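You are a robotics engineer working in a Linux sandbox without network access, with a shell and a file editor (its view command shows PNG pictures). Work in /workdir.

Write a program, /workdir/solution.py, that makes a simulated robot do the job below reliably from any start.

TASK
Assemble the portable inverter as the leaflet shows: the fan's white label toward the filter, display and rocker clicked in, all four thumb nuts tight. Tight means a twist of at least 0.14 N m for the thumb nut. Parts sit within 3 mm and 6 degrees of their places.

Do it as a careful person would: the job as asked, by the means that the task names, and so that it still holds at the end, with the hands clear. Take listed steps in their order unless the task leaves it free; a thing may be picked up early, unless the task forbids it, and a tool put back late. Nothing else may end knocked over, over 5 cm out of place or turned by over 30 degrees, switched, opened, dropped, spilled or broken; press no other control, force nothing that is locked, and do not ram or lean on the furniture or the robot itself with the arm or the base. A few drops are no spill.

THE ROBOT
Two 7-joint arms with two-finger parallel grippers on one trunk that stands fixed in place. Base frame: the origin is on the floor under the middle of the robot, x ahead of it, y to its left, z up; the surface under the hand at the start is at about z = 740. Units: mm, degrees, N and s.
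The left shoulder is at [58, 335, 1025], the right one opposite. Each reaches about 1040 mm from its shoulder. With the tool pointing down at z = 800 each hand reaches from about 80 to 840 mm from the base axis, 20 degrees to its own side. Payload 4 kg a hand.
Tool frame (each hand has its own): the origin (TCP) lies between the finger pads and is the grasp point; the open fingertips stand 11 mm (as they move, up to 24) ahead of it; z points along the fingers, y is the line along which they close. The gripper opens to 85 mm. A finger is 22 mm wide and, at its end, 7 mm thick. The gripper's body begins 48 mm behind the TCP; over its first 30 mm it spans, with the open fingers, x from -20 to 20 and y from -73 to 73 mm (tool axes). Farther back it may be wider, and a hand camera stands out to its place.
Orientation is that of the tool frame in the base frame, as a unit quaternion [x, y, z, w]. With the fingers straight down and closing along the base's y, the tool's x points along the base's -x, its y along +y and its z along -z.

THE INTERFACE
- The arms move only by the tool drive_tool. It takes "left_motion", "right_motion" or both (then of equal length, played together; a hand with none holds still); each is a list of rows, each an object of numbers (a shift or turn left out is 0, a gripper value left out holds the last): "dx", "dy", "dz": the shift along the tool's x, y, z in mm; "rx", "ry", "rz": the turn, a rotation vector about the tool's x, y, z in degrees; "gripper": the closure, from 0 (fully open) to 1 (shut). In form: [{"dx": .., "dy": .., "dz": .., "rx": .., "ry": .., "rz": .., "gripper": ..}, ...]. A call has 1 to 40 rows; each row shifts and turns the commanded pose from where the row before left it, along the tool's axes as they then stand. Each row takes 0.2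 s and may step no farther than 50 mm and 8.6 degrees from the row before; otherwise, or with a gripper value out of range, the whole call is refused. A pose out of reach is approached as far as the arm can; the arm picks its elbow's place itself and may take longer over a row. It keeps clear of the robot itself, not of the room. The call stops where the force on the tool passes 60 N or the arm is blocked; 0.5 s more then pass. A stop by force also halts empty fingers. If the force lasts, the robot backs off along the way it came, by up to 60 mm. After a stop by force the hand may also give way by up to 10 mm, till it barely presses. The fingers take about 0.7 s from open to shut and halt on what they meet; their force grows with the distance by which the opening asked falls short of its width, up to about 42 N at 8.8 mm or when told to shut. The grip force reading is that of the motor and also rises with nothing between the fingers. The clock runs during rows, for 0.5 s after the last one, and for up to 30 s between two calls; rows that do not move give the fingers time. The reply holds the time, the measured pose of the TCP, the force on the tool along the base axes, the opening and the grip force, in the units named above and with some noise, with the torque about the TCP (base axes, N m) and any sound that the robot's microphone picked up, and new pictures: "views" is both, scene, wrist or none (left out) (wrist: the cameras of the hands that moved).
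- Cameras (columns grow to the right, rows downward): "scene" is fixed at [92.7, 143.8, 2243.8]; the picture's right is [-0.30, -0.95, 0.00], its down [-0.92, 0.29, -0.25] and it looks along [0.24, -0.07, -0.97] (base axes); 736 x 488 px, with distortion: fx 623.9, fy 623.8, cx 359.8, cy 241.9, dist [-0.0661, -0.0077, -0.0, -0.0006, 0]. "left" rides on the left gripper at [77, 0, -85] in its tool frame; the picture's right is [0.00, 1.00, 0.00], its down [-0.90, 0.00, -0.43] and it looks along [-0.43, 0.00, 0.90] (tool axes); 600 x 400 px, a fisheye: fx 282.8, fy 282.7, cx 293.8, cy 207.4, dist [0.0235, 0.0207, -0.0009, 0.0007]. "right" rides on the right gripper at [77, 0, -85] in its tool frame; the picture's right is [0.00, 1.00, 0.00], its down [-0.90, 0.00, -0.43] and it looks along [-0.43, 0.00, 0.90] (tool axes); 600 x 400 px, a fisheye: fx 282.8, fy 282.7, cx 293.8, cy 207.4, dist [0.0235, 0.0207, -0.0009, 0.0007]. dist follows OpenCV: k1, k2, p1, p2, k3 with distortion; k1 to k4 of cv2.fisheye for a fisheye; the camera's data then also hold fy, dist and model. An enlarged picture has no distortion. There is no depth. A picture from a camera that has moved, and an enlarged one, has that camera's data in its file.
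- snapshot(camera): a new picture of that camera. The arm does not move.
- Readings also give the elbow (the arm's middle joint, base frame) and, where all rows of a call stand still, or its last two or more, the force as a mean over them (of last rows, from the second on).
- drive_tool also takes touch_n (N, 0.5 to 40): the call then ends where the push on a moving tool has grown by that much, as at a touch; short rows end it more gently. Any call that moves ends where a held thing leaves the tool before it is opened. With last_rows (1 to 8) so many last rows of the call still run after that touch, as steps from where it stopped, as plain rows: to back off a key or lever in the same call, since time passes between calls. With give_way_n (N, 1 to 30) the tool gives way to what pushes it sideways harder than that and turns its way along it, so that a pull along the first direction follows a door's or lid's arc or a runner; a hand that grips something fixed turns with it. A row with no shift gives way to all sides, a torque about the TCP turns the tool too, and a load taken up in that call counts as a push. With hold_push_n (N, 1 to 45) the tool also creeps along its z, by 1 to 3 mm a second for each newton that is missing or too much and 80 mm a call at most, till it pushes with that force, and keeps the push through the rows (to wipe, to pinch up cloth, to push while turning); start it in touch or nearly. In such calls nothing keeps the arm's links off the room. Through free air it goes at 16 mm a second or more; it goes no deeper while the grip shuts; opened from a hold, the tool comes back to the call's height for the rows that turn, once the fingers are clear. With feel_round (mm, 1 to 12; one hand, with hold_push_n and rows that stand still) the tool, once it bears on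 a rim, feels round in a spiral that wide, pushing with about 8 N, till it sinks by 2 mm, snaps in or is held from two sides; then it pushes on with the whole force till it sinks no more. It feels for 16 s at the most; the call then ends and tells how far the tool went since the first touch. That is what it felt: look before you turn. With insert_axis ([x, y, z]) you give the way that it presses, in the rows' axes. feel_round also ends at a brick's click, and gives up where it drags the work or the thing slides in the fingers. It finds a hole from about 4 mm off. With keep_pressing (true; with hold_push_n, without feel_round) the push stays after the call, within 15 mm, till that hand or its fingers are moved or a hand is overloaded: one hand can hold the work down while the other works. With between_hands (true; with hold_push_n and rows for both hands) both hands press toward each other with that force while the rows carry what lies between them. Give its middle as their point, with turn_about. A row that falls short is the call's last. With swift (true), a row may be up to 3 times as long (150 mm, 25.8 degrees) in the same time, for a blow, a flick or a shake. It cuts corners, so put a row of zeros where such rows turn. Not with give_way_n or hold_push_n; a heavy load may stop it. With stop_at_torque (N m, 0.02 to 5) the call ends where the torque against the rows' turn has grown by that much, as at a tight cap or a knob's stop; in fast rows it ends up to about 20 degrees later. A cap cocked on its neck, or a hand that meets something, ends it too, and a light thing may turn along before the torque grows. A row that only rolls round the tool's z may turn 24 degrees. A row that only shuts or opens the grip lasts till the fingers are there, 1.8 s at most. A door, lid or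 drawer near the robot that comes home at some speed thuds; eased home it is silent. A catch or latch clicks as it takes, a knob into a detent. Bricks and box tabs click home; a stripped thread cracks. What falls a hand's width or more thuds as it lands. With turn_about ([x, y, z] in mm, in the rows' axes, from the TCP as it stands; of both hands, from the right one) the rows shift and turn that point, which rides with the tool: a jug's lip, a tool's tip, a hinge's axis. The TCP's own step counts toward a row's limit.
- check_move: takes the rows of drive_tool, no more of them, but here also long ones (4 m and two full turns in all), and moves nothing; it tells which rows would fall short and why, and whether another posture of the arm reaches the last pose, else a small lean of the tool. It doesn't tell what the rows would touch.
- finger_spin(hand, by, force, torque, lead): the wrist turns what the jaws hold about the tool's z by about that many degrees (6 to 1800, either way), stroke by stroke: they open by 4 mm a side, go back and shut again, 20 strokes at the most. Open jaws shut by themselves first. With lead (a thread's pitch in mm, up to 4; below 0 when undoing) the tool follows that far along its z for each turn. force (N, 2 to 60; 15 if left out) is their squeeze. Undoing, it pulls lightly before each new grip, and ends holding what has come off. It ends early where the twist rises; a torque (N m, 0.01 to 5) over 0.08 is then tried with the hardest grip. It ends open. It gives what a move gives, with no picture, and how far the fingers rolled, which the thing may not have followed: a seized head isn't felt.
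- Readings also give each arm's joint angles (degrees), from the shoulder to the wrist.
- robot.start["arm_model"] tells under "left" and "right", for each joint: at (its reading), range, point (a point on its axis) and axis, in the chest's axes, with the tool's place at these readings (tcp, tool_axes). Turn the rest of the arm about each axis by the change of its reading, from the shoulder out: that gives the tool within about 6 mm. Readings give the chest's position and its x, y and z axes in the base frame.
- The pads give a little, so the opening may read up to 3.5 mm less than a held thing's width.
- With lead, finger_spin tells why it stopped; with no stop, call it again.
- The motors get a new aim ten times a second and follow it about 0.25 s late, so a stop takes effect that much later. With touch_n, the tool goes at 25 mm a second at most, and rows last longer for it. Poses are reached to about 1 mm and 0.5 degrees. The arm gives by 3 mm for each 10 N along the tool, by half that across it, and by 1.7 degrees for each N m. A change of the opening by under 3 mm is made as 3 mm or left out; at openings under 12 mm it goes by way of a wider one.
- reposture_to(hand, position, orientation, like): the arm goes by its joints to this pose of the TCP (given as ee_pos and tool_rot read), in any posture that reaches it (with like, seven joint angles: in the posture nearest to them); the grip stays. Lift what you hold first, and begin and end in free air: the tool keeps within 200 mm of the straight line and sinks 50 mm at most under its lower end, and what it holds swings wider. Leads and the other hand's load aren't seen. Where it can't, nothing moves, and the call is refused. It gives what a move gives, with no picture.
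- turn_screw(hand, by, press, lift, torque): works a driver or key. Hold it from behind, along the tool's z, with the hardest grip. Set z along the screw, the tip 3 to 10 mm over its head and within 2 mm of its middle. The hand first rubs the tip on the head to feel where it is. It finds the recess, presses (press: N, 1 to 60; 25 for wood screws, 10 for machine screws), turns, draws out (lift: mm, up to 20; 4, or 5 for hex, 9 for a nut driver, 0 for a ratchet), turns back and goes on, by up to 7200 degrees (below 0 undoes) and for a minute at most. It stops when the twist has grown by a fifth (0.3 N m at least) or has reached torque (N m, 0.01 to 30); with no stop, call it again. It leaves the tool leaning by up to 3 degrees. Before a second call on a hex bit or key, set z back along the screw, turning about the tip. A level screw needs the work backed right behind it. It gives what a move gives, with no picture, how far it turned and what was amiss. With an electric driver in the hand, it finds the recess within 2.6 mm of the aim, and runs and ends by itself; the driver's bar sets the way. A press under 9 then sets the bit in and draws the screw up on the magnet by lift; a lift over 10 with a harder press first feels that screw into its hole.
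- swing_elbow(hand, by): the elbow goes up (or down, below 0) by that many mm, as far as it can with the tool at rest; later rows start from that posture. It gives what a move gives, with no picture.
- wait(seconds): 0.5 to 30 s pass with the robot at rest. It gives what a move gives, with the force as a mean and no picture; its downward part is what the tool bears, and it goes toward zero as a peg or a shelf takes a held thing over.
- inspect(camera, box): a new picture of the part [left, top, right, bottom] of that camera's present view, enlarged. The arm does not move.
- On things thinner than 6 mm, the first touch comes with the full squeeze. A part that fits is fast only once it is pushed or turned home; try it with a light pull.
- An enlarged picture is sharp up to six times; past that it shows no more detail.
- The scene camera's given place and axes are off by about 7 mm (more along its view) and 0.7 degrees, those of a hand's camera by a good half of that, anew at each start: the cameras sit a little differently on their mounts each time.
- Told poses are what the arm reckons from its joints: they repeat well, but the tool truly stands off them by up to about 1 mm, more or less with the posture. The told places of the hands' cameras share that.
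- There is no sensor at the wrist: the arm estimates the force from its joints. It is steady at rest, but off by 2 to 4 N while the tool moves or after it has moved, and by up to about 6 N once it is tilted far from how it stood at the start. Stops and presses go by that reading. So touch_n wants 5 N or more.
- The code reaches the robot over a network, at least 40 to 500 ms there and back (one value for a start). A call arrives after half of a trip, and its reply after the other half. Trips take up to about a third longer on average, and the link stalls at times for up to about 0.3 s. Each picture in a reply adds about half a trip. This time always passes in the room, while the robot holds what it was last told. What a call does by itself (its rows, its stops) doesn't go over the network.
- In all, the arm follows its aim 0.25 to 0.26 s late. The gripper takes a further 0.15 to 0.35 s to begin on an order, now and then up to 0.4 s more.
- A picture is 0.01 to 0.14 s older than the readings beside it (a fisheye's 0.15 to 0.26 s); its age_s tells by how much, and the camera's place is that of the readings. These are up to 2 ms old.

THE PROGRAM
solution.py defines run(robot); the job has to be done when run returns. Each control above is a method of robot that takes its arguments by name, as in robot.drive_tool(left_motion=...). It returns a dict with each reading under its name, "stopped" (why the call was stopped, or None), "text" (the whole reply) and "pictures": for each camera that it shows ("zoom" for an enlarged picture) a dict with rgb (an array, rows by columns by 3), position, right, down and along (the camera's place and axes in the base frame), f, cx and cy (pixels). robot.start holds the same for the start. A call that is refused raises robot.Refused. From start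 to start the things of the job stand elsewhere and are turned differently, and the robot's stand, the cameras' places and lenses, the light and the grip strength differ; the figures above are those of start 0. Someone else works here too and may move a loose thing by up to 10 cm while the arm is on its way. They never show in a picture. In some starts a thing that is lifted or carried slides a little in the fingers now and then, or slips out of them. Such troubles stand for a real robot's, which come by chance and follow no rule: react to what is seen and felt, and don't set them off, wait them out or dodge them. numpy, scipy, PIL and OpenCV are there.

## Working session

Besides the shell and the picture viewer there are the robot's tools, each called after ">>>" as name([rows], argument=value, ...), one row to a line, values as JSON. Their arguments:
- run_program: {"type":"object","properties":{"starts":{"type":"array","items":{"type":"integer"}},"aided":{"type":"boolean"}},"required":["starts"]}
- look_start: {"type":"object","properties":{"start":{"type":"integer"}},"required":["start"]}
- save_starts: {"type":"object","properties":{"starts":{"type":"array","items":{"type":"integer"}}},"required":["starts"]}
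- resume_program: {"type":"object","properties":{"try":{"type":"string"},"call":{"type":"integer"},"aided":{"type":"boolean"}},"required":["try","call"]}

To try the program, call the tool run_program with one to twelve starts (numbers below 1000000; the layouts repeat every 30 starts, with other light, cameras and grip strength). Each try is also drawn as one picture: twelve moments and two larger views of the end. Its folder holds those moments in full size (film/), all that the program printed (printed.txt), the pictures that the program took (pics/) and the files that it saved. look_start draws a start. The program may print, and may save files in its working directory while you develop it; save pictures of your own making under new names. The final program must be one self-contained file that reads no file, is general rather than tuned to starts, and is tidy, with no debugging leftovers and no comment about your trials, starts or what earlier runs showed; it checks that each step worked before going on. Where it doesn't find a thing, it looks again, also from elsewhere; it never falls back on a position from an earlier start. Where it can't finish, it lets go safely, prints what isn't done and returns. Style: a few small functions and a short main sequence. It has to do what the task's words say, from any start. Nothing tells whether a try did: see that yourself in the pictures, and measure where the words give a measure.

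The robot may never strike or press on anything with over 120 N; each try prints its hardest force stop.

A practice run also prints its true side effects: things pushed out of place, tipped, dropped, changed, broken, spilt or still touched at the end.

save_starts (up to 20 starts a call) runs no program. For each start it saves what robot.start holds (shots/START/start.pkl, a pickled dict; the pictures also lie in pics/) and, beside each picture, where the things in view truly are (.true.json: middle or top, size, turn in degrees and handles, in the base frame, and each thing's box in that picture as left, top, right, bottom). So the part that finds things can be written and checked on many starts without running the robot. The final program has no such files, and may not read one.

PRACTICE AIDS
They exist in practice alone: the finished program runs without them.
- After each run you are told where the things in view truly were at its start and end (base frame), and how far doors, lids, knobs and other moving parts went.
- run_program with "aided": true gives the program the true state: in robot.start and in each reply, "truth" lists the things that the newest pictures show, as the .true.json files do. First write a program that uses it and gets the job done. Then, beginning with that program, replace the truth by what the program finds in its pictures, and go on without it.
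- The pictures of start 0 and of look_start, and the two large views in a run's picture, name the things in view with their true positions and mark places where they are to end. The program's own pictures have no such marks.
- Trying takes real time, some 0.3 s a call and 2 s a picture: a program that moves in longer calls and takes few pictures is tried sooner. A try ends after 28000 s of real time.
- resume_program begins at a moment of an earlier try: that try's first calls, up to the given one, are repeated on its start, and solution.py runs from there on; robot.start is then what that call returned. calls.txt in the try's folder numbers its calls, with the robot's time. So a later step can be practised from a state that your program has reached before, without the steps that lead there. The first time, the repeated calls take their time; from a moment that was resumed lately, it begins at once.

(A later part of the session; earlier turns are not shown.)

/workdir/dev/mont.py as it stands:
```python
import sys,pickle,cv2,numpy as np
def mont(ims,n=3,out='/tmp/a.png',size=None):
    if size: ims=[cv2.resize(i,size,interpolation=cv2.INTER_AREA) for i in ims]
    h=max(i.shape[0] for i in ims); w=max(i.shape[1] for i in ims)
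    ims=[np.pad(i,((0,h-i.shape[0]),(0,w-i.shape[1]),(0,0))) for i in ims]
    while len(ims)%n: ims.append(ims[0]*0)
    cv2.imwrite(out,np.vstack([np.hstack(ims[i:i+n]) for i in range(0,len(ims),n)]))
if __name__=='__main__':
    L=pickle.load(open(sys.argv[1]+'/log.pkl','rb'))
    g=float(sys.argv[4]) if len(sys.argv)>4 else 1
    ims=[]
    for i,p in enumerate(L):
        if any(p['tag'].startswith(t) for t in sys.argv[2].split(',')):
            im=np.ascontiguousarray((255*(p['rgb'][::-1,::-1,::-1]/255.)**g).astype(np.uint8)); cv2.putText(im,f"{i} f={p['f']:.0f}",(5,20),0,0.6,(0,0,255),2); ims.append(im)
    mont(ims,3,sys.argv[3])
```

>>> run_program(starts=[310,311,312,314,315,316,318,319,320,324])

```text
start 310: the program ran to its end; ended at 2160 s after 889 calls; force stops 0; side effects: none; picture: runs/037_start310/film.png
truly, at the start (base frame, mm): inverter chassis middle [573.0, -15.0, 786.0], turned -100.0 degrees; board rail middle [423.0, 15.0, 749.0], turned -96.0 degrees; board rail middle [357.0, -4.0, 749.0], turned 98.0 degrees; tested circuit board middle [429.0, 273.0, 764.0], turned -160.0 degrees; case fan middle [477.0, -216.0, 770.0], turned -73.0 degrees; air filter middle [588.0, -251.0, 777.0], turned -91.0 degrees; louvred end plate middle [495.0, -398.0, 750.0], turned 175.0 degrees; outlet end plate middle [589.0, -200.0, 785.0], turned -91.0 degrees; inverter cover middle [590.0, 308.0, 795.0], turned -92.0 degrees; thumb nut middle [414.0, -180.0, 746.0], turned 113.0 degrees; thumb nut middle [502.0, -276.0, 746.0], turned -81.0 degrees; thumb nut middle [341.0, -197.0, 746.0], turned 91.0 degrees; thumb nut middle [401.0, -247.0, 746.0], turned -83.0 degrees; display module middle [403.0, -459.0, 749.0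], turned 130.0 degrees; power rocker middle [344.0, -310.0, 751.0], turned -21.0 degrees; inverter leaflet middle [822.0, 53.0, 873.0], turned -75.0 degrees
truly, at the end (base frame, mm): inverter chassis middle [573.0, -15.0, 786.0], turned -100.0 degrees; board rail middle [613.0, -14.0, 755.0], turned -101.0 degrees; board rail middle [536.0, 0.0, 755.0], turned 80.0 degrees; tested circuit board middle [575.0, -7.0, 778.0], turned 169.0 degrees; case fan middle [556.0, -109.0, 776.0], turned -24.0 degrees; air filter middle [553.0, -125.0, 776.0], turned -100.0 degrees; louvred end plate middle [532.0, -165.0, 772.0], turned 82.0 degrees; outlet end plate middle [594.0, 99.0, 784.0], turned -100.0 degrees; inverter cover middle [590.0, 308.0, 795.0], turned -92.0 degrees; thumb nut middle [418.0, -177.0, 746.0], turned 116.0 degrees; thumb nut middle [502.0, -276.0, 746.0], turned -81.0 degrees; thumb nut middle [341.0, -197.0, 746.0], turned 91.0 degrees; thumb nut middle [401.0, -247.0, 746.0], turned -83.0 degrees; display module middle [403.0, -459.0, 749.0], turned 130.0 degrees; power rocker middle [344.0, -310.0, 751.0], turned -21.0 degrees; plate stand middle [588.0, -251.0, 758.0], turned -91.0 degrees

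start 311: the program ran to its end; ended at 1329 s after 445 calls; force stops 0; side effects: none; picture: runs/037_start311/film.png
truly, at the start (base frame, mm): inverter chassis middle [594.0, 95.0, 786.0], turned -108.0 degrees; board rail middle [472.0, 104.0, 749.0], turned -91.0 degrees; board rail middle [406.0, 56.0, 749.0], turned -72.0 degrees; tested circuit board middle [461.0, 369.0, 764.0], turned 166.0 degrees; case fan middle [469.0, -101.0, 770.0], turned -107.0 degrees; air filter middle [610.0, -158.0, 777.0], turned -95.0 degrees; louvred end plate middle [618.0, -267.0, 755.0], turned -95.0 degrees; outlet end plate middle [614.0, -107.0, 785.0], turned -95.0 degrees; inverter cover middle [714.0, 463.0, 795.0], turned 173.0 degrees; thumb nut middle [507.0, -161.0, 746.0], turned 86.0 degrees; thumb nut middle [417.0, -200.0, 746.0], turned 104.0 degrees; thumb nut middle [411.0, -287.0, 746.0], turned -75.0 degrees; thumb nut middle [496.0, -363.0, 746.0], turned -36.0 degrees; display module middle [652.0, -382.0, 749.0], turned -83.0 degrees; power rocker middle [511.0, -219.0, 751.0], turned 135.0 degrees; plate stand middle [610.0, -158.0, 758.0], turned -95.0 degrees
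truly, at the end (base frame, mm): inverter chassis middle [594.0, 95.0, 786.0], turned -108.0 degrees; board rail middle [467.0, 113.0, 749.0], turned 92.0 degrees; board rail middle [406.0, 56.0, 749.0], turned -72.0 degrees; tested circuit board middle [461.0, 369.0, 764.0], turned 166.0 degrees; case fan middle [469.0, -101.0, 770.0], turned -107.0 degrees; air filter middle [610.0, -158.0, 777.0], turned -95.0 degrees; louvred end plate middle [618.0, -267.0, 755.0], turned -95.0 degrees; outlet end plate middle [614.0, -107.0, 785.0], turned -95.0 degrees; inverter cover middle [714.0, 463.0, 795.0], turned 173.0 degrees; thumb nut middle [507.0, -161.0, 746.0], turned 86.0 degrees; thumb nut middle [417.0, -200.0, 746.0], turned 104.0 degrees; thumb nut middle [411.0, -287.0, 746.0], turned -75.0 degrees; thumb nut middle [496.0, -363.0, 746.0], turned -36.0 degrees; display module middle [652.0, -382.0, 749.0], turned -83.0 degrees; power rocker middle [511.0, -219.0, 751.0], turned 135.0 degrees; plate stand middle [610.0, -158.0, 758.0], turned -95.0 degrees

start 312: the program ran to its end; ended at 949 s after 667 calls; force stops 0; side effects: none; picture: runs/037_start312/film.png
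truly, at the start (base frame, mm): inverter chassis middle [630.0, 20.0, 786.0], turned -83.0 degrees; board rail middle [784.0, 23.0, 749.0], turned -90.0 degrees; board rail middle [449.0, -34.0, 749.0], turned 107.0 degrees; tested circuit board middle [461.0, 307.0, 764.0], turned -11.0 degrees; case fan middle [466.0, -184.0, 770.0], turned -69.0 degrees; air filter middle [705.0, -268.0, 777.0], turned -109.0 degrees; louvred end plate middle [683.0, -447.0, 750.0], turned 33.0 degrees; outlet end plate middle [722.0, -219.0, 785.0], turned -109.0 degrees; inverter cover middle [806.0, 409.0, 795.0], turned 126.0 degrees; thumb nut middle [482.0, -470.0, 746.0], turned 158.0 degrees; thumb nut middle [702.0, -399.0, 746.0], turned -149.0 degrees; thumb nut middle [439.0, -338.0, 746.0], turned -123.0 degrees; thumb nut middle [511.0, -80.0, 746.0], turned -8.0 degrees; display module middle [466.0, -250.0, 749.0], turned 50.0 degrees; power rocker middle [573.0, -352.0, 751.0], turned -97.0 degrees; plate stand middle [705.0, -268.0, 758.0], turned -109.0 degrees
truly, at the end (base frame, mm): inverter chassis middle [630.0, 20.0, 786.0], turned -83.0 degrees; board rail middle [668.0, 33.0, 755.0], turned -83.0 degrees; board rail middle [590.0, 23.0, 755.0], turned 97.0 degrees; tested circuit board middle [629.0, 28.0, 778.0], turned -173.0 degrees; case fan middle [642.0, -75.0, 776.0], turned -25.0 degrees; air filter middle [644.0, -91.0, 776.0], turned -83.0 degrees; louvred end plate middle [646.0, -107.0, 784.0], turned -83.0 degrees; outlet end plate middle [615.0, 135.0, 784.0], turned -83.0 degrees; inverter cover middle [630.0, 21.0, 801.0], turned -83.0 degrees; thumb nut middle [664.0, 144.0, 835.0], turned -11.0 degrees; thumb nut middle [595.0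, -104.0, 835.0], turned 68.0 degrees; thumb nut middle [566.0, 132.0, 835.0], turned 95.0 degrees; thumb nut middle [694.0, -92.0, 835.0], turned -178.0 degrees; display module middle [620.0, 100.0, 823.0], turned 97.0 degrees; power rocker middle [640.0, -59.0, 824.0], turned -83.0 degrees; plate stand middle [705.0, -268.0, 758.0], turned -109.0 degrees

start 314: the program ran to its end; ended at 1423 s after 801 calls; force stops 0; side effects: none; picture: runs/037_start314/film.png
truly, at the start (base frame, mm): inverter chassis middle [565.0, 143.0, 786.0], turned -87.0 degrees; board rail middle [449.0, 127.0, 749.0], turned 99.0 degrees; board rail middle [344.0, 141.0, 749.0], turned -79.0 degrees; tested circuit board middle [396.0, 412.0, 764.0], turned -178.0 degrees; case fan middle [385.0, -69.0, 770.0], turned -103.0 degrees; air filter middle [575.0, -129.0, 777.0], turned -75.0 degrees; louvred end plate middle [347.0, -213.0, 750.0], turned 144.0 degrees; outlet end plate middle [562.0, -79.0, 785.0], turned -75.0 degrees; inverter cover middle [648.0, 507.0, 795.0], turned -44.0 degrees; thumb nut middle [435.0, -192.0, 746.0], turned -120.0 degrees; thumb nut middle [423.0, -5.0, 746.0], turned -144.0 degrees; thumb nut middle [435.0, -127.0, 746.0], turned 45.0 degrees; thumb nut middle [347.0, -336.0, 746.0], turned 119.0 degrees; display module middle [520.0, -399.0, 749.0], turned -176.0 degrees; power rocker middle [572.0, -298.0, 751.0], turned -156.0 degrees; plate stand middle [575.0, -129.0, 758.0], turned -75.0 degrees
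truly, at the end (base frame, mm): inverter chassis middle [566.0, 143.0, 786.0], turned -87.0 degrees; board rail middle [604.0, 153.0, 755.0], turned -87.0 degrees; board rail middle [527.0, 149.0, 755.0], turned 93.0 degrees; tested circuit board middle [565.0, 152.0, 778.0], turned -177.0 degrees; case fan middle [571.0, 47.0, 776.0], turned 29.0 degrees; air filter middle [572.0, 30.0, 776.0], turned -87.0 degrees; louvred end plate middle [573.0, 15.0, 784.0], turned -87.0 degrees; outlet end plate middle [560.0, 259.0, 784.0], turned -87.0 degrees; inverter cover middle [566.0, 143.0, 801.0], turned -87.0 degrees; thumb nut middle [523.0, 21.0, 835.0], turned 99.0 degrees; thumb nut middle [622.0, 27.0, 835.0], turned 45.0 degrees; thumb nut middle [510.0, 259.0, 835.0], turned -123.0 degrees; thumb nut middle [609.0, 264.0, 835.0], turned -2.0 degrees; display module middle [562.0, 223.0, 823.0], turned -87.0 degrees; power rocker middle [571.0, 63.0, 824.0], turned -87.0 degrees; plate stand middle [575.0, -129.0, 758.0], turned -75.0 degrees

start 315: the program ran to its end; ended at 1647 s after 953 calls; force stops 0; side effects: none; picture: runs/037_start315/film.png
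truly, at the start (base frame, mm): inverter chassis middle [491.0, 76.0, 786.0], turned -88.0 degrees; board rail middle [361.0, 46.0, 749.0], turned 98.0 degrees; board rail middle [288.0, 98.0, 749.0], turned 102.0 degrees; tested circuit board middle [376.0, 450.0, 764.0], turned 84.0 degrees; case fan middle [370.0, -107.0, 770.0], turned -116.0 degrees; air filter middle [525.0, -237.0, 777.0], turned -90.0 degrees; louvred end plate middle [528.0, -333.0, 755.0], turned -90.0 degrees; outlet end plate middle [525.0, -186.0, 785.0], turned -90.0 degrees; inverter cover middle [550.0, 394.0, 795.0], turned -87.0 degrees; thumb nut middle [290.0, -231.0, 746.0], turned 90.0 degrees; thumb nut middle [316.0, -161.0, 746.0], turned -105.0 degrees; thumb nut middle [441.0, -105.0, 746.0], turned 143.0 degrees; thumb nut middle [435.0, -324.0, 746.0], turned -71.0 degrees; display module middle [603.0, -68.0, 749.0], turned 72.0 degrees; power rocker middle [341.0, -240.0, 751.0], turned -113.0 degrees; plate stand middle [525.0, -237.0, 758.0], turned -90.0 degrees
truly, at the end (base frame, mm): inverter chassis middle [491.0, 76.0, 786.0], turned -88.0 degrees; board rail middle [530.0, 86.0, 755.0], turned -88.0 degrees; board rail middle [452.0, 83.0, 755.0], turned 92.0 degrees; tested circuit board middle [491.0, 84.0, 778.0], turned -178.0 degrees; case fan middle [495.0, -20.0, 776.0], turned 31.0 degrees; air filter middle [495.0, -36.0, 776.0], turned -88.0 degrees; louvred end plate middle [495.0, -52.0, 784.0], turned -88.0 degrees; outlet end plate middle [487.0, 192.0, 784.0], turned -88.0 degrees; inverter cover middle [492.0, 77.0, 801.0], turned -88.0 degrees; thumb nut middle [446.0, -45.0, 835.0], turned -80.0 degrees; thumb nut middle [438.0, 193.0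, 835.0], turned 116.0 degrees; thumb nut middle [545.0, -41.0, 835.0], turned -30.0 degrees; thumb nut middle [537.0, 197.0, 835.0], turned 117.0 degrees; display module middle [489.0, 157.0, 823.0], turned -88.0 degrees; power rocker middle [495.0, -3.0, 824.0], turned -89.0 degrees; plate stand middle [525.0, -237.0, 758.0], turned -90.0 degrees

start 316: the program ran to its end; ended at 1230 s after 736 calls; force stops 0; side effects: none; picture: runs/037_start316/film.png
truly, at the start (base frame, mm): inverter chassis middle [526.0, 98.0, 786.0], turned 92.0 degrees; board rail middle [419.0, 140.0, 749.0], turned -95.0 degrees; board rail middle [651.0, 199.0, 749.0], turned 78.0 degrees; tested circuit board middle [442.0, 445.0, 764.0], turned 2.0 degrees; case fan middle [468.0, -162.0, 770.0], turned -100.0 degrees; air filter middle [593.0, -197.0, 777.0], turned -85.0 degrees; louvred end plate middle [335.0, -41.0, 750.0], turned 28.0 degrees; outlet end plate middle [589.0, -146.0, 785.0], turned -85.0 degrees; inverter cover middle [646.0, 494.0, 795.0], turned -176.0 degrees; thumb nut middle [403.0, -225.0, 746.0], turned -171.0 degrees; thumb nut middle [478.0, -89.0, 746.0], turned 156.0 degrees; thumb nut middle [562.0, -327.0, 746.0], turned 160.0 degrees; thumb nut middle [360.0, -198.0, 746.0], turned -92.0 degrees; display module middle [341.0, 54.0, 749.0], turned -88.0 degrees; power rocker middle [357.0, 163.0, 751.0], turned 9.0 degrees; plate stand middle [593.0, -197.0, 758.0], turned -85.0 degrees
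truly, at the end (base frame, mm): inverter chassis middle [526.0, 97.0, 786.0], turned 92.0 degrees; board rail middle [488.0, 88.0, 755.0], turned 92.0 degrees; board rail middle [566.0, 90.0, 755.0], turned -88.0 degrees; tested circuit board middle [527.0, 89.0, 778.0], turned 2.0 degrees; case fan middle [523.0, 193.0, 776.0], turned -156.0 degrees; air filter middle [522.0, 210.0, 776.0], turned 92.0 degrees; louvred end plate middle [522.0, 225.0, 784.0], turned 92.0 degrees; outlet end plate middle [531.0, -18.0, 784.0], turned 92.0 degrees; inverter cover middle [526.0, 97.0, 801.0], turned 92.0 degrees; thumb nut middle [580.0, -20.0, 835.0], turned 19.0 degrees; thumb nut middle [473.0, 215.0, 835.0], turned -8.0 degrees; thumb nut middle [481.0, -23.0, 835.0], turned 22.0 degrees; thumb nut middle [572.0, 218.0, 835.0], turned 149.0 degrees; display module middle [529.0, 17.0, 823.0], turned -88.0 degrees; power rocker middle [524.0, 177.0, 824.0], turned 92.0 degrees; plate stand middle [593.0, -197.0, 758.0], turned -85.0 degrees

start 318: the program ran to its end; ended at 1136 s after 697 calls; force stops 0; side effects: none; picture: runs/037_start318/film.png
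truly, at the start (base frame, mm): inverter chassis middle [583.0, 89.0, 786.0], turned 74.0 degrees; board rail middle [409.0, 87.0, 749.0], turned 80.0 degrees; board rail middle [331.0, 51.0, 749.0], turned -91.0 degrees; tested circuit board middle [406.0, 470.0, 764.0], turned -4.0 degrees; case fan middle [385.0, -90.0, 770.0], turned -84.0 degrees; air filter middle [558.0, -164.0, 777.0], turned -93.0 degrees; louvred end plate middle [409.0, -284.0, 750.0], turned -121.0 degrees; outlet end plate middle [560.0, -112.0, 785.0], turned -93.0 degrees; inverter cover middle [565.0, 437.0, 795.0], turned -88.0 degrees; thumb nut middle [449.0, -179.0, 746.0], turned -32.0 degrees; thumb nut middle [370.0, -32.0, 746.0], turned -119.0 degrees; thumb nut middle [466.0, -105.0, 746.0], turned -162.0 degrees; thumb nut middle [529.0, -340.0, 746.0], turned -129.0 degrees; display module middle [367.0, -148.0, 749.0], turned -154.0 degrees; power rocker middle [708.0, -200.0, 751.0], turned 83.0 degrees; plate stand middle [558.0, -164.0, 758.0], turned -93.0 degrees
truly, at the end (base frame, mm): inverter chassis middle [583.0, 89.0, 786.0], turned 74.0 degrees; board rail middle [543.0, 92.0, 755.0], turned 74.0 degrees; board rail middle [618.0, 71.0, 755.0], turned -106.0 degrees; tested circuit board middle [581.0, 82.0, 778.0], turned -16.0 degrees; case fan middle [609.0, 182.0, 776.0], turned -167.0 degrees; air filter middle [614.0, 197.0, 776.0], turned -106.0 degrees; louvred end plate middle [619.0, 212.0, 784.0], turned 74.0 degrees; outlet end plate middle [552.0, -22.0, 784.0], turned 74.0 degrees; inverter cover middle [582.0, 89.0, 801.0], turned 74.0 degrees; thumb nut middle [664.0, 190.0, 835.0], turned 159.0 degrees; thumb nut middle [568.0, 217.0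, 835.0], turned 70.0 degrees; thumb nut middle [598.0, -39.0, 835.0], turned 28.0 degrees; thumb nut middle [503.0, -12.0, 835.0], turned 62.0 degrees; display module middle [560.0, 12.0, 823.0], turned -106.0 degrees; power rocker middle [604.0, 166.0, 824.0], turned 74.0 degrees; plate stand middle [558.0, -164.0, 758.0], turned -93.0 degrees

start 319: the program ran to its end; ended at 2082 s after 996 calls; force stops 0; side effects: none; picture: runs/037_start319/film.png
truly, at the start (base frame, mm): inverter chassis middle [628.0, -53.0, 786.0], turned -97.0 degrees; board rail middle [515.0, -34.0, 749.0], turned -93.0 degrees; board rail middle [434.0, -3.0, 749.0], turned 84.0 degrees; tested circuit board middle [532.0, 290.0, 764.0], turned -63.0 degrees; case fan middle [448.0, -240.0, 770.0], turned -83.0 degrees; air filter middle [683.0, -308.0, 777.0], turned -90.0 degrees; louvred end plate middle [575.0, -539.0, 750.0], turned 25.0 degrees; outlet end plate middle [683.0, -257.0, 785.0], turned -90.0 degrees; inverter cover middle [708.0, 286.0, 795.0], turned -94.0 degrees; thumb nut middle [843.0, -383.0, 746.0], turned 148.0 degrees; thumb nut middle [738.0, -154.0, 746.0], turned -44.0 degrees; thumb nut middle [772.0, -199.0, 746.0], turned -159.0 degrees; thumb nut middle [504.0, -441.0, 746.0], turned -13.0 degrees; display module middle [463.0, -300.0, 749.0], turned 145.0 degrees; power rocker middle [474.0, -176.0, 751.0], turned -168.0 degrees; plate stand middle [683.0, -308.0, 758.0], turned -90.0 degrees
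truly, at the end (base frame, mm): inverter chassis middle [628.0, -53.0, 786.0], turned -97.0 degrees; board rail middle [668.0, -49.0, 755.0], turned -97.0 degrees; board rail middle [591.0, -40.0, 755.0], turned 83.0 degrees; tested circuit board middle [630.0, -44.0, 778.0], turned 173.0 degrees; case fan middle [616.0, -148.0, 776.0], turned -7.0 degrees; air filter middle [614.0, -164.0, 776.0], turned -97.0 degrees; louvred end plate middle [613.0, -180.0, 784.0], turned -97.0 degrees; outlet end plate middle [643.0, 62.0, 784.0], turned -97.0 degrees; inverter cover middle [629.0, -52.0, 801.0], turned -97.0 degrees; thumb nut middle [663.0, -177.0, 835.0], turned 145.0 degrees; thumb nut middle [594.0, 72.0, 835.0], turned 22.0 degrees; thumb nut middle [564.0, -165.0, 835.0], turned -161.0 degrees; display module middle [639.0, 27.0, 823.0], turned 83.0 degrees; power rocker middle [619.0, -131.0, 824.0], turned -97.0 degrees; plate stand middle [683.0, -308.0, 758.0], turned -90.0 degrees

start 320: the program ran to its end; ended at 1298 s after 740 calls; force stops 0; side effects: none; picture: runs/037_start320/film.png
truly, at the start (base frame, mm): inverter chassis middle [569.0, 146.0, 786.0], turned -95.0 degrees; board rail middle [474.0, 110.0, 749.0], turned -87.0 degrees; board rail middle [431.0, 171.0, 749.0], turned 95.0 degrees; tested circuit board middle [552.0, 351.0, 764.0], turned -86.0 degrees; case fan middle [459.0, -88.0, 770.0], turned -95.0 degrees; air filter middle [607.0, -163.0, 777.0], turned -109.0 degrees; louvred end plate middle [498.0, -185.0, 754.0], turned 148.0 degrees; outlet end plate middle [624.0, -114.0, 785.0], turned -109.0 degrees; inverter cover middle [555.0, 483.0, 795.0], turned 179.0 degrees; thumb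 nut middle [462.0, -411.0, 746.0], turned 42.0 degrees; thumb nut middle [458.0, -358.0, 746.0], turned 41.0 degrees; thumb nut middle [707.0, 129.0, 746.0], turned -62.0 degrees; thumb nut middle [395.0, -183.0, 746.0], turned -1.0 degrees; display module middle [536.0, -321.0, 749.0], turned -175.0 degrees; power rocker middle [679.0, -316.0, 751.0], turned 177.0 degrees; plate stand middle [607.0, -163.0, 758.0], turned -109.0 degrees
truly, at the end (base frame, mm): inverter chassis middle [569.0, 146.0, 786.0], turned -94.0 degrees; board rail middle [608.0, 151.0, 755.0], turned -94.0 degrees; board rail middle [531.0, 157.0, 755.0], turned 85.0 degrees; tested circuit board middle [570.0, 154.0, 778.0], turned 176.0 degrees; case fan middle [561.0, 51.0, 776.0], turned 21.0 degrees; air filter middle [560.0, 34.0, 776.0], turned -95.0 degrees; louvred end plate middle [559.0, 18.0, 784.0], turned -94.0 degrees; outlet end plate middle [577.0, 261.0, 784.0], turned -94.0 degrees; inverter cover middle [568.0, 147.0, 801.0], turned -95.0 degrees; thumb nut middle [627.0, 261.0, 835.0], turned -69.0 degrees; thumb nut middle [510.0, 31.0, 835.0], turned -130.0 degrees; thumb nut middle [609.0, 24.0, 835.0], turned 126.0 degrees; thumb nut middle [529.0, 269.0, 835.0], turned -171.0 degrees; display module middle [575.0, 226.0, 823.0], turned -95.0 degrees; power rocker middle [562.0, 67.0, 824.0], turned 87.0 degrees; plate stand middle [607.0, -163.0, 758.0], turned -109.0 degrees

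start 324: the program ran to its end; ended at 1303 s after 709 calls; force stops 0; side effects: none; picture: runs/037_start324/film.png
truly, at the start (base frame, mm): inverter chassis middle [517.0, 99.0, 786.0], turned -91.0 degrees; board rail middle [422.0, 115.0, 749.0], turned -93.0 degrees; board rail middle [363.0, 63.0, 749.0], turned 93.0 degrees; tested circuit board middle [421.0, 385.0, 764.0], turned 12.0 degrees; case fan middle [416.0, -176.0, 770.0], turned -112.0 degrees; air filter middle [583.0, -208.0, 777.0], turned -90.0 degrees; louvred end plate middle [642.0, -42.0, 750.0], turned -22.0 degrees; outlet end plate middle [583.0, -157.0, 785.0], turned -90.0 degrees; inverter cover middle [589.0, 412.0, 795.0], turned 103.0 degrees; thumb nut middle [495.0, -232.0, 746.0], turned 50.0 degrees; thumb nut middle [488.0, -167.0, 746.0], turned 86.0 degrees; thumb nut middle [492.0, -424.0, 746.0], turned 104.0 degrees; thumb nut middle [654.0, -321.0, 746.0], turned 177.0 degrees; display module middle [408.0, -100.0, 749.0], turned 97.0 degrees; power rocker middle [361.0, -257.0, 751.0], turned -43.0 degrees; plate stand middle [583.0, -208.0, 758.0], turned -90.0 degrees
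truly, at the end (base frame, mm): inverter chassis middle [517.0, 99.0, 786.0], turned -91.0 degrees; board rail middle [556.0, 107.0, 755.0], turned -91.0 degrees; board rail middle [478.0, 108.0, 755.0], turned 89.0 degrees; tested circuit board middle [518.0, 107.0, 778.0], turned 179.0 degrees; case fan middle [515.0, 3.0, 776.0], turned -30.0 degrees; air filter middle [515.0, -13.0, 776.0], turned -91.0 degrees; louvred end plate middle [515.0, -29.0, 784.0], turned -91.0 degrees; outlet end plate middle [519.0, 215.0, 784.0], turned -91.0 degrees; inverter cover middle [517.0, 99.0, 801.0], turned -91.0 degrees; thumb nut middle [469.0, 219.0, 835.0], turned -93.0 degrees; thumb nut middle [565.0, -21.0, 835.0], turned -86.0 degrees; thumb nut middle [568.0, 217.0, 835.0], turned -66.0 degrees; thumb nut middle [466.0, -19.0, 835.0], turned 7.0 degrees; display module middle [518.0, 179.0, 823.0], turned 89.0 degrees; power rocker middle [516.0, 19.0, 824.0], turned 90.0 degrees; plate stand middle [583.0, -208.0, 758.0], turned -90.0 degrees
```

```bash
cd /workdir; Q=1 python dev/sum.py '037*' | cut -c1-1300
```

```text
## 037_start310 L10
fan@116 [r20 t0] !LEFT !the fan slipped from the fingers <feel_to>drive>call> | louvre@416 [r58 t1] [r58 t45] !LEFT !the louvre slipped from the fingers <travel>swing_to>call> | louvre@512 !the louvre is not in sight <WHERE persist>mount>fetch> | louvre@575 !the louvre is not in sight <WHERE persist>mount>fetch> | louvre@640 !the louvre is not in sight <WHERE persist>mount>fetch> | louvre@696 !the louvre is not in sight <WHERE persist>mount>fetch> | louvre@759 !the louvre is not in sight <WHERE persist>mount>fetch> | louvre@824 !the louvre is not in sight <WHERE persist>mount>fetch> | louvre@887 !the louvre is not in sight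 <WHERE persist>mount>fetch> | !Not done: louvre, cover, display, rocker, nut, nut, nut, nut | !== END call=889 t=2159.8 real=2116 cpu=635
## 037_start311 L11
rail@41 [l16 t0] [l16 t0] [l16 t0] !~'thud' !LEFT !the rail slipped from the fingers <travel>swing_to>call> | rail@159 !no hand gets at the rail <mount>fetch>make_room> | rail@197 !no hand gets at the rail <mount>fetch>make_room> | rail@233 !no hand gets at the rail <mount>fetch>make_room> | rail@271 !no hand gets at the rail <mount>fetch>make_room> | rail@309 !no hand gets at the rail <mount>fetch>make_room> | rail@345 [r17 t23] !the fingers did not close on the rail <take_hold>reach_for>close_on> | rail@397 [l17 t8] !the fingers did not close on the rail <hand_over>reach_for>close_on> | !Not done: rail, rail, fan, filter, board, outlet, louvre, cover, display, rocker, nut, nut | !== END call=445 t=1328.6 real=1331 cpu=383
## 037_start312 L12
!The inverter is assembled. | !== END call=667 t=949.4 real=1047 cpu=68
## 037_start314 L14
cover@332 [l15 t0] !feel H(3.5,-0.6,0.1) E(-1.3,-2.5) | nut@631 [r22 t15] !~'thud' !LEFT !the nut slipped from the fingers <travel>swing_to>call> | nut@676 [r22 t0] [r22 t0] [l22 t30] !the left arm falls short <put_down>let_go>move_to> | !The inverter is assembled. | !== END call=801 t=1422.4 real=1437 cpu=109
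## 037_start315 L15
rail@41 [l16 t0] !~'thud' !LEFT !the rail slipped from the fingers <travel>swing_to>call> | board@264 [l51 t15] !LEFT !the board slipped from the fingers <feel_to>drive>call> | display@491 [l31 t4] H(0.3,0.5,-0.2) E(-1.0,-2.7) ~'snap' !LEFT E(-1.8,-2.6) | nut@727 [r22 t0] !~'thud' !LEFT !the nut slipped from the fingers <travel>swing_to>call> | nut@770 [l22 t0] [l22 t30] !~'thud' !LEFT !the nut slipped from the fingers <travel>swing_to>call> | nut@819 [l22 t0] [l22 t30] [r22 t45] [l22 t0] !~'thud' !LEFT !the nut slipped from the fingers <feel_to>drive>call> | !The inverter is assembled. | !== END call=953 t=1646.6 real=1611 cpu=168
## 037_start316 L16
filter@168 [r3 t15] !~'thud' !LEFT !the filter slipped from the fingers <travel>swing_to>call> | cover@382 [l15 t0] !LEFT !the cover slipped from the fingers <feel_to>drive>call> | !The inverter is assembled. | !== END call=736 t=1229.6 real=1241 cpu=93
## 037_start318 L18
!The inverter is assembled. | !== END call=697 t=1135.7 real=1184 cpu=74
## 037_start319 L19
fan@126 [r20 t0] !~'thud' !LEFT !the fan slipped from the fingers <travel>swing_to>call> | nut@672 [r22 t15] !~'thud' !LEFT !the nut slipped from the fingers <travel>swing_to>call> | nut@717 [r22 t17] !the nut is not where it should be <reach_for>look_at>refit> | nut@763 [r22 t17] !the nut is not where it should be <reach_for>look_at>refit> | nut@811 [r22 t46] !the nut is not where it should be <reach_for>look_at>refit> | nut@859 [r22 t46] !the nut is not where it should be <reach_for>look_at>refit> | nut@898 [r22 t46] !the nut is not where it should be <reach_for>look_at>refit> | nut@946 [r22 t17] !the nut is not where it should be <reach_for>look_at>refit> | nut@994 !no hand gets at the nut <mount>fetch>make_room> | !Not done: nut | !== END call=996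 t=2082.2 real=1944 cpu=339
## 037_start320 L20
board@213 [l51 t0] !the board is not where it should be <reach_for>look_at>refit> | rocker@480 [r31 t0] !feel ~'snap' H(-1.0,-0.8,-1.8) E(-1.5,-1.8) | !The inverter is assembled. | !== END call=740 t=1297.5 real=1360 cpu=103
## 037_start324 L24
cover@365 [l15 t0] !the cover is not where it should be <reach_for>look_at>refit> | rocker@479 [r31 t0] !feel ~'snap' H(-1.8,0.3,-0.5) E(-1.6,-1.8) | !The inverter is assembled. | !== END call=709 t=1303.1 real=1368 cpu=82
```

```bash
cd /workdir && awk '/^HUNT louvre/{c++} c==1' runs/037_start310/log.txt | awk '/HUNTED/{print;exit} /check/{ if ($NF>0.27) print; next} /^  #/{next} {print}' | cut -c1-120 | head -30; ls runs/037_start310/ov | grep hunt | tr '\n' ' ' | cut -c1-300; cat dev/ov.py
```

```text
HUNT louvre 471
   check louvre [ 536. -170.  753.] 0.49
   check louvre [ 527. -175.  756.] 0.45
   check louvre [ 533. -163.  743.] 0.40
   check louvre [ 525. -174.  738.] 0.30
   check louvre [ 534. -153.  754.] 0.41
   check louvre [ 534. -169.  750.] 0.41
CLOSE right [ 514.05 -119.48  800.  ] 471
   check louvre [ 534. -171.  761.] 0.43
   check louvre [ 528. -175.  755.] 0.34
   check louvre [ 533. -159.  745.] 0.48
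   check louvre [ 530. -167.  756.] 0.44
   check louvre [ 533. -162.  758.] 0.52
   check louvre [ 532. -168.  751.] 0.35
   check louvre [ 532. -165.  746.] 0.48
   check louvre [ 531. -159.  755.] 0.48
   check louvre [ 529. -174.  751.] 0.36
   check louvre [ 528. -166.  758.] 0.37
   check louvre [ 532. -168.  745.] 0.35
   check louvre [ 527. -152.  752.] 0.31
   check louvre [ 533. -166.  769.] 0.36
   check louvre [ 533. -169.  766.] 0.34
   check louvre [ 524. -160.  761.] 0.34
   check louvre [ 529. -172.  761.] 0.29
   check louvre [ 530. -153.  753.] 0.38
   check louvre [ 525. -158.  755.] 0.36
   check louvre [ 532. -158.  738.] 0.46
   check louvre [ 531. -163.  752.] 0.51
   check louvre [ 533. -159.  741.] 0.50
   check louvre [ 533. -161.  757.] 0.53
156_hunt.jpg 159_hunt.jpg 163_hunt.jpg 166_hunt.jpg 170_hunt.jpg 173_hunt.jpg 177_hunt.jpg 180_hunt.jpg 204_hunt.jpg 207_hunt.jpg 211_hunt.jpg 214_hunt.jpg 218_hunt.jpg 221_hunt.jpg 474_hunt.jpg 477_hunt.jpg 481_hunt.jpg 484_hunt.jpg 508_hunt.jpg 511_hunt.jpg 539_hunt.jpg 542_hunt.jpg 546_hunt.jpg 5
import sys,glob,cv2,os
sys.path.insert(0,'/workdir/dev')
from mont import mont
run=glob.glob(f'/workdir/runs/{sys.argv[1]}')[0]; ims=[]
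for a in sys.argv[2:]:
    for f in sorted(glob.glob(f'{run}/ov/{a}*.jpg')) or sorted(glob.glob(f'{run}/pics/{a}*.png')) or sorted(glob.glob(f'{run}/{a}')):
        im=cv2.imread(f); cv2.putText(im,os.path.basename(f)[:-4],(5,25),0,0.9,(0,255,255),2); ims.append(im)
s=int(os.environ.get('S',420)); mont(ims,min(len(ims),4 if len(ims)!=6 else 3),size=(s,s*ims[0].shape[0]//ims[0].shape[1]))
```

```bash
cd /workdir && S=480 python dev/ov.py 037_start310 474_s 477_s 508_s 511_s; grep -n -A42 'def plate_shape\|def louvre_shape' src/b_models.py | sed -n 1,75p | cut -d- -f2- 
```

```text
126:def plate_shape():
    shape = Shape(1.5, "dark")
    shape.box(span(1.25), span(44.6), (0, 75.8))
    shape.rocks = True
    for y in (0, 22, -22):
        shape.pinches += [Pinch((0, y, 69), 0, 2.5, 7, abs(y) / 4), Pinch((0, y, 37.9), 2, 75.8, 4, 1 + abs(y) / 20)]
    shape.pinches += [Pinch((0, b * 38, 34), 0, 2.5, 6, 1) for b in SIDES] + [Pinch((0, 0, 6), 0, 2.5, 6, 1)]
    return shape


def outlet_shape():
    shape = plate_shape()
    shape.box((-4.9, -1.25), span(22.9), (14, 58.4), "label")
    shape.box((1.25, 10.6), span(18.44), (19.2, 55.3))
    for y, z in ((0, 44.7), (9.55, 32.6), (-9.55, 32.6)):
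        shape.ring((-4.9, y, z), 2.6, 0)
    shape.rests = [turn(y=90), turn(y=-90)]
    return shape


146:def louvre_shape():
    shape = plate_shape()
    for b, colour in ((1, "dark"), (-1, "red")):
        shape.rod((1.25, b * 22.08, 62.3), (19.3, b * 22.08, 62.3), 7.08, colour)
        shape.ring((19.36, b * 22.08, 62.3), 5.6, 0)
    shape.spacing = 12
    for a, slit in itertools.product(SIDES, range(8)):
        shape.frame(a * 1.25, span(28), span(1.24, 8.39 + 5.42 * slit))
    shape.pinches += [Pinch((12.5, 0, 62.3), 1, 58.3, 7)] + [Pinch((0, b * 37, 67), 0, 2.5, 7, 8) for b in SIDES]
    shape.pinches += [Pinch((12.5, b * 22.08, 62.3), axis, 14.1, 7, 3) for b in SIDES for axis in (1, 2)]
    shape.rests = [turn(y=-90), turn(y=74)]
    return shape


def cover_shape():
    shape = Shape(1.5, "blue")
    for xs, ys in (((-131.3, -100.58), span(14)), ((-59.93, 70.41), span(14)), ((90, 131.3), span(14)),
                   (span(131.3), (13.31, 55.9)), (span(131.3), (-13.31, -55.9))):
        shape.solid(xs, ys, (75.44, 77.44))
    shape.frame(span(131.3), span(55.9), 77.44)
    shape.frame((-100.58, -59.93), span(13.31), 77.44)
    shape.frame((70.41, 90), span(13.31), 77.44)
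    for b in SIDES:
        shape.box(span(131.3), (b * 53.93, b * 55.9), (0, 77.4))
        shape.box((b * 36.9, b * 47.5), span(6.8), (77.44, 98), "dark")
        for a in SIDES:
            shape.frame(span(3.13, a * 119.33), span(3.13, b * 49.63), 77.44)
    shape.box(span(47.7), span(7.8), (98, 108), "dark")
    shape.pinches = [Pinch((0, 0, 103), 1, 15.6, 11)]
    return shape


def module_shape(bezel, body, face, top, bezel_colour, colour):
    """The display or the rocker: a body under a bezel, with a coloured face."""
    shape = Shape(0.7, bezel_colour)
    shape.box(span(bezel), span(15.9), (11.2, 18.95))
    shape.box(span(body), span(13), (2, 11.2), "shade")
    shape.solid(span(body - 1), span(12), (0, 2))
    shape.solid(span(face[0]), span(face[1]), (18, top), colour)
    shape.frame(span(face[0]), span(face[1]), (19.1, top) if top > 20 else top)
    shape.pinches = [Pinch((0, 0, 15), 1, 31.8, 2.3), Pinch((0, 0, 15), 0, 2 * bezel, 2.3)]
    shape.symmetries = HALF_TURN
    shape.rests += [turn(x=180), turn(x=90), turn(y=90)]
```

View /tmp/a.png

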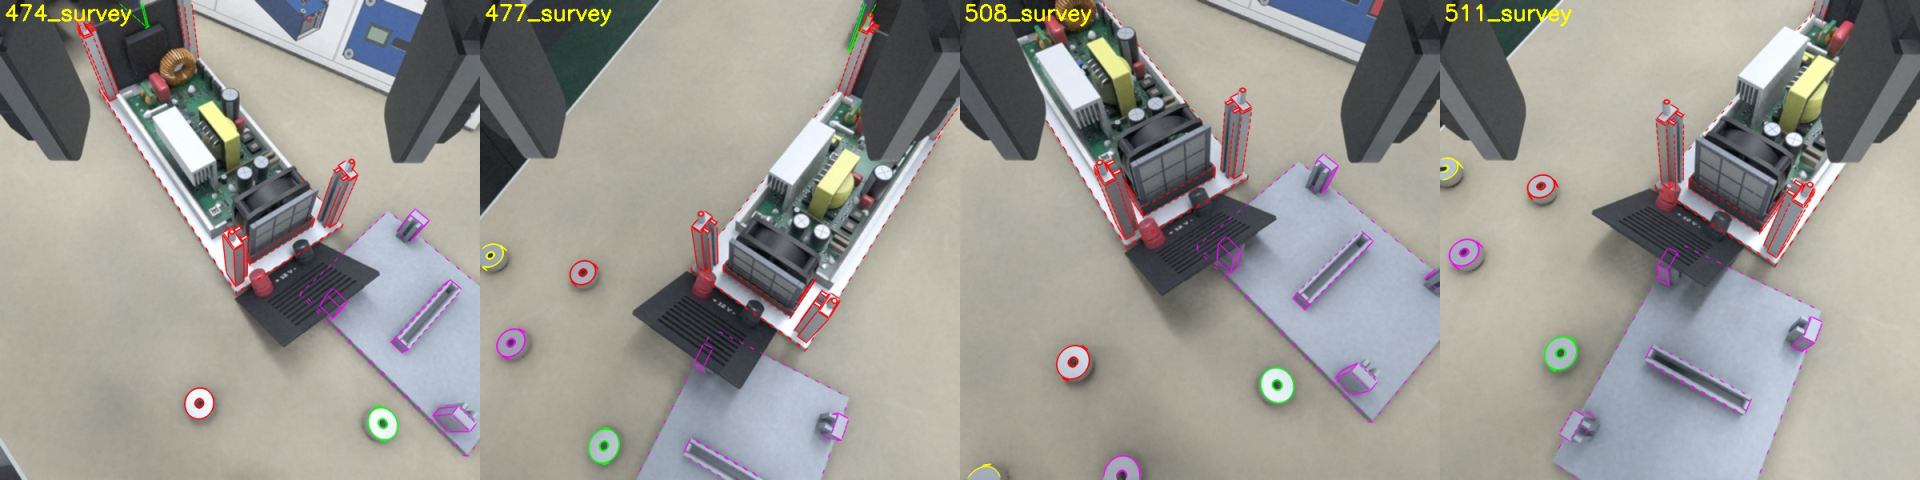

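```bash
cd /workdir && ls dev/*.py | tr '\n' ' '; for r in 311 319; do grep -E '^(HUNTED|TAKE|Trouble)|left the tool' runs/037_start$r/log.txt | sed -e 's/  */ /g' | tail -22 | cut -c1-125; ls runs/037_start$r/ov | grep hunt | tr '\n' ' ' | cut -c1-200; echo; done
```

```text
dev/ba.py dev/base.py dev/drop.py dev/e1.py dev/ed.py dev/fast.py dev/hook.py dev/kin.py dev/lib.py dev/lowfits.py dev/lows.py dev/m_chassis.py dev/m_finger.py dev/m_parts.py dev/meas.py dev/mont.py dev/ov.py dev/pick.py dev/reach.py dev/restore.py dev/resume.py dev/shots.py dev/slides.py dev/sum.py dev/t_fallen.py dev/t_found.py dev/t_lean.py dev/t_odd.py dev/t_parts.py dev/t_plan.py dev/t_survey.py dev/t_takes.py dev/t_twin.py dev/toss.py TAKE rail left w=16.2 tilt=0 cost=0.0 lean=0 grip=[ 0. 0. 26.25 180. 0. -0. ]
TAKE rail left w=16.2 tilt=0 cost=0.0 lean=0 grip=[ -0. 0. 26.25 0. 180. 0. ]
TAKE rail left w=16.2 tilt=0 cost=0.0 lean=0 grip=[ -0. 0. 26.25 0. 180. 0. ]
 #121 t=238.0 repost l p=[571.0, 92.8, 910.0] F=[0.9, 0.9, 1.1] op=5.5/0.1 [ 24 41 -1 73 0 67 -29] STOP stopped (left hand): 
Trouble: the rail slipped from the fingers
HUNTED rail (array([571., 88., 748.]), array([ 0. , 0.61, -0.79]))
Trouble: no hand gets at the rail
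HUNTED rail (array([571., 88., 749.]), array([ 0. , 0.61, -0.79]))
Trouble: no hand gets at the rail
HUNTED rail (array([571., 89., 749.]), array([ 0. , 0.61, -0.79]))
Trouble: no hand gets at the rail
HUNTED rail (array([571., 89., 749.]), array([ 0.01, 0.61, -0.79]))
Trouble: no hand gets at the rail
HUNTED rail (array([571., 89., 747.]), array([-0. , 0.45, -0.89]))
Trouble: no hand gets at the rail
HUNTED rail (array([571., 91., 752.]), array([-0.03, 0.96, -0.28]))
TAKE rail right w=17.75 tilt=23 cost=7.1 lean=0 grip=[ 55.96 25.23 8.9 -15.7 -119.27 119.27]
Trouble: the fingers did not close on the rail
HUNTED rail (array([571., 103., 752.]), array([ 0.03, 0.99, -0.14]))
TAKE rail left w=17.75 tilt=8 cost=3.3 lean=0 grip=[ -0. 23.21 8.9 -0. 127.28 -127.28]
Trouble: the fingers did not close on the rail
148_hunt.jpg 151_hunt.jpg 155_hunt.jpg 158_hunt.jpg 186_hunt.jpg 189_hunt.jpg 193_hunt.jpg 196_hunt.jpg 222_hunt.jpg 225_hunt.jpg 229_hunt.jpg 232_hunt.jpg 260_hunt.jpg 263_hunt.jpg 267_hunt.jpg 270_h

 #686 t=1060.7 repost r p=[697.5, -109.2, 916.2] F=[-1.2, 3.2, 1.6] op=12.4/0.1 [ 22 47 1 61 7 60 -30] STOP stopped (right ha
Trouble: the nut slipped from the fingers
HUNTED nut (array([ 649., -220., 750.]), array([-0., 1., 0.]))
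TAKE nut right w=22 tilt=17 cost=12.9 lean=8 grip=[ 0. 22.07 12.91 80.18 -80.18 61.52]
Trouble: the nut is not where it should be
HUNTED nut (array([ 816., -260., 750.]), array([-0., 1., 0.]))
TAKE nut right w=22 tilt=17 cost=16.9 lean=8 grip=[ 0. 22.07 -6.16 58.11 58.11 -75.73]
Trouble: the nut is not where it should be
HUNTED nut (array([ 816., -259., 750.]), array([0., 1., 0.]))
TAKE nut right w=22 tilt=46 cost=28.6 lean=8 grip=[ 0. 20.78 17.88 100.84 -100.84 41.77]
Trouble: the nut is not where it should be
HUNTED nut (array([ 816., -259., 750.]), array([-0., -1., 0.]))
TAKE nut right w=22 tilt=46 cost=36.4 lean=8 grip=[ -0. -20.78 17.88 -100.84 -100.84 -41.77]
Trouble: the nut is not where it should be
HUNTED nut (array([ 816., -260., 750.]), array([-0., -1., 0.]))
TAKE nut right w=22 tilt=46 cost=44.3 lean=8 grip=[ -0. -20.78 17.88 -100.84 -100.84 -41.77]
Trouble: the nut is not where it should be
HUNTED nut (array([ 816., -260., 750.]), array([-0., 1., 0.]))
TAKE nut right w=22 tilt=17 cost=49.1 lean=8 grip=[ 0. 22.07 -6.16 58.11 58.11 -75.73]
Trouble: the nut is not where it should be
HUNTED nut (array([ 839., -127., 750.]), array([0., 1., 0.]))
Trouble: no hand gets at the nut
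167_hunt.jpg 170_hunt.jpg 174_hunt.jpg 177_hunt.jpg 181_hunt.jpg 184_hunt.jpg 188_hunt.jpg 191_hunt.jpg 195_hunt.jpg 198_hunt.jpg 713_hunt.jpg 716_hunt.jpg 745_hunt.jpg 748_hunt.jpg 752_hunt.jpg 755_h
```

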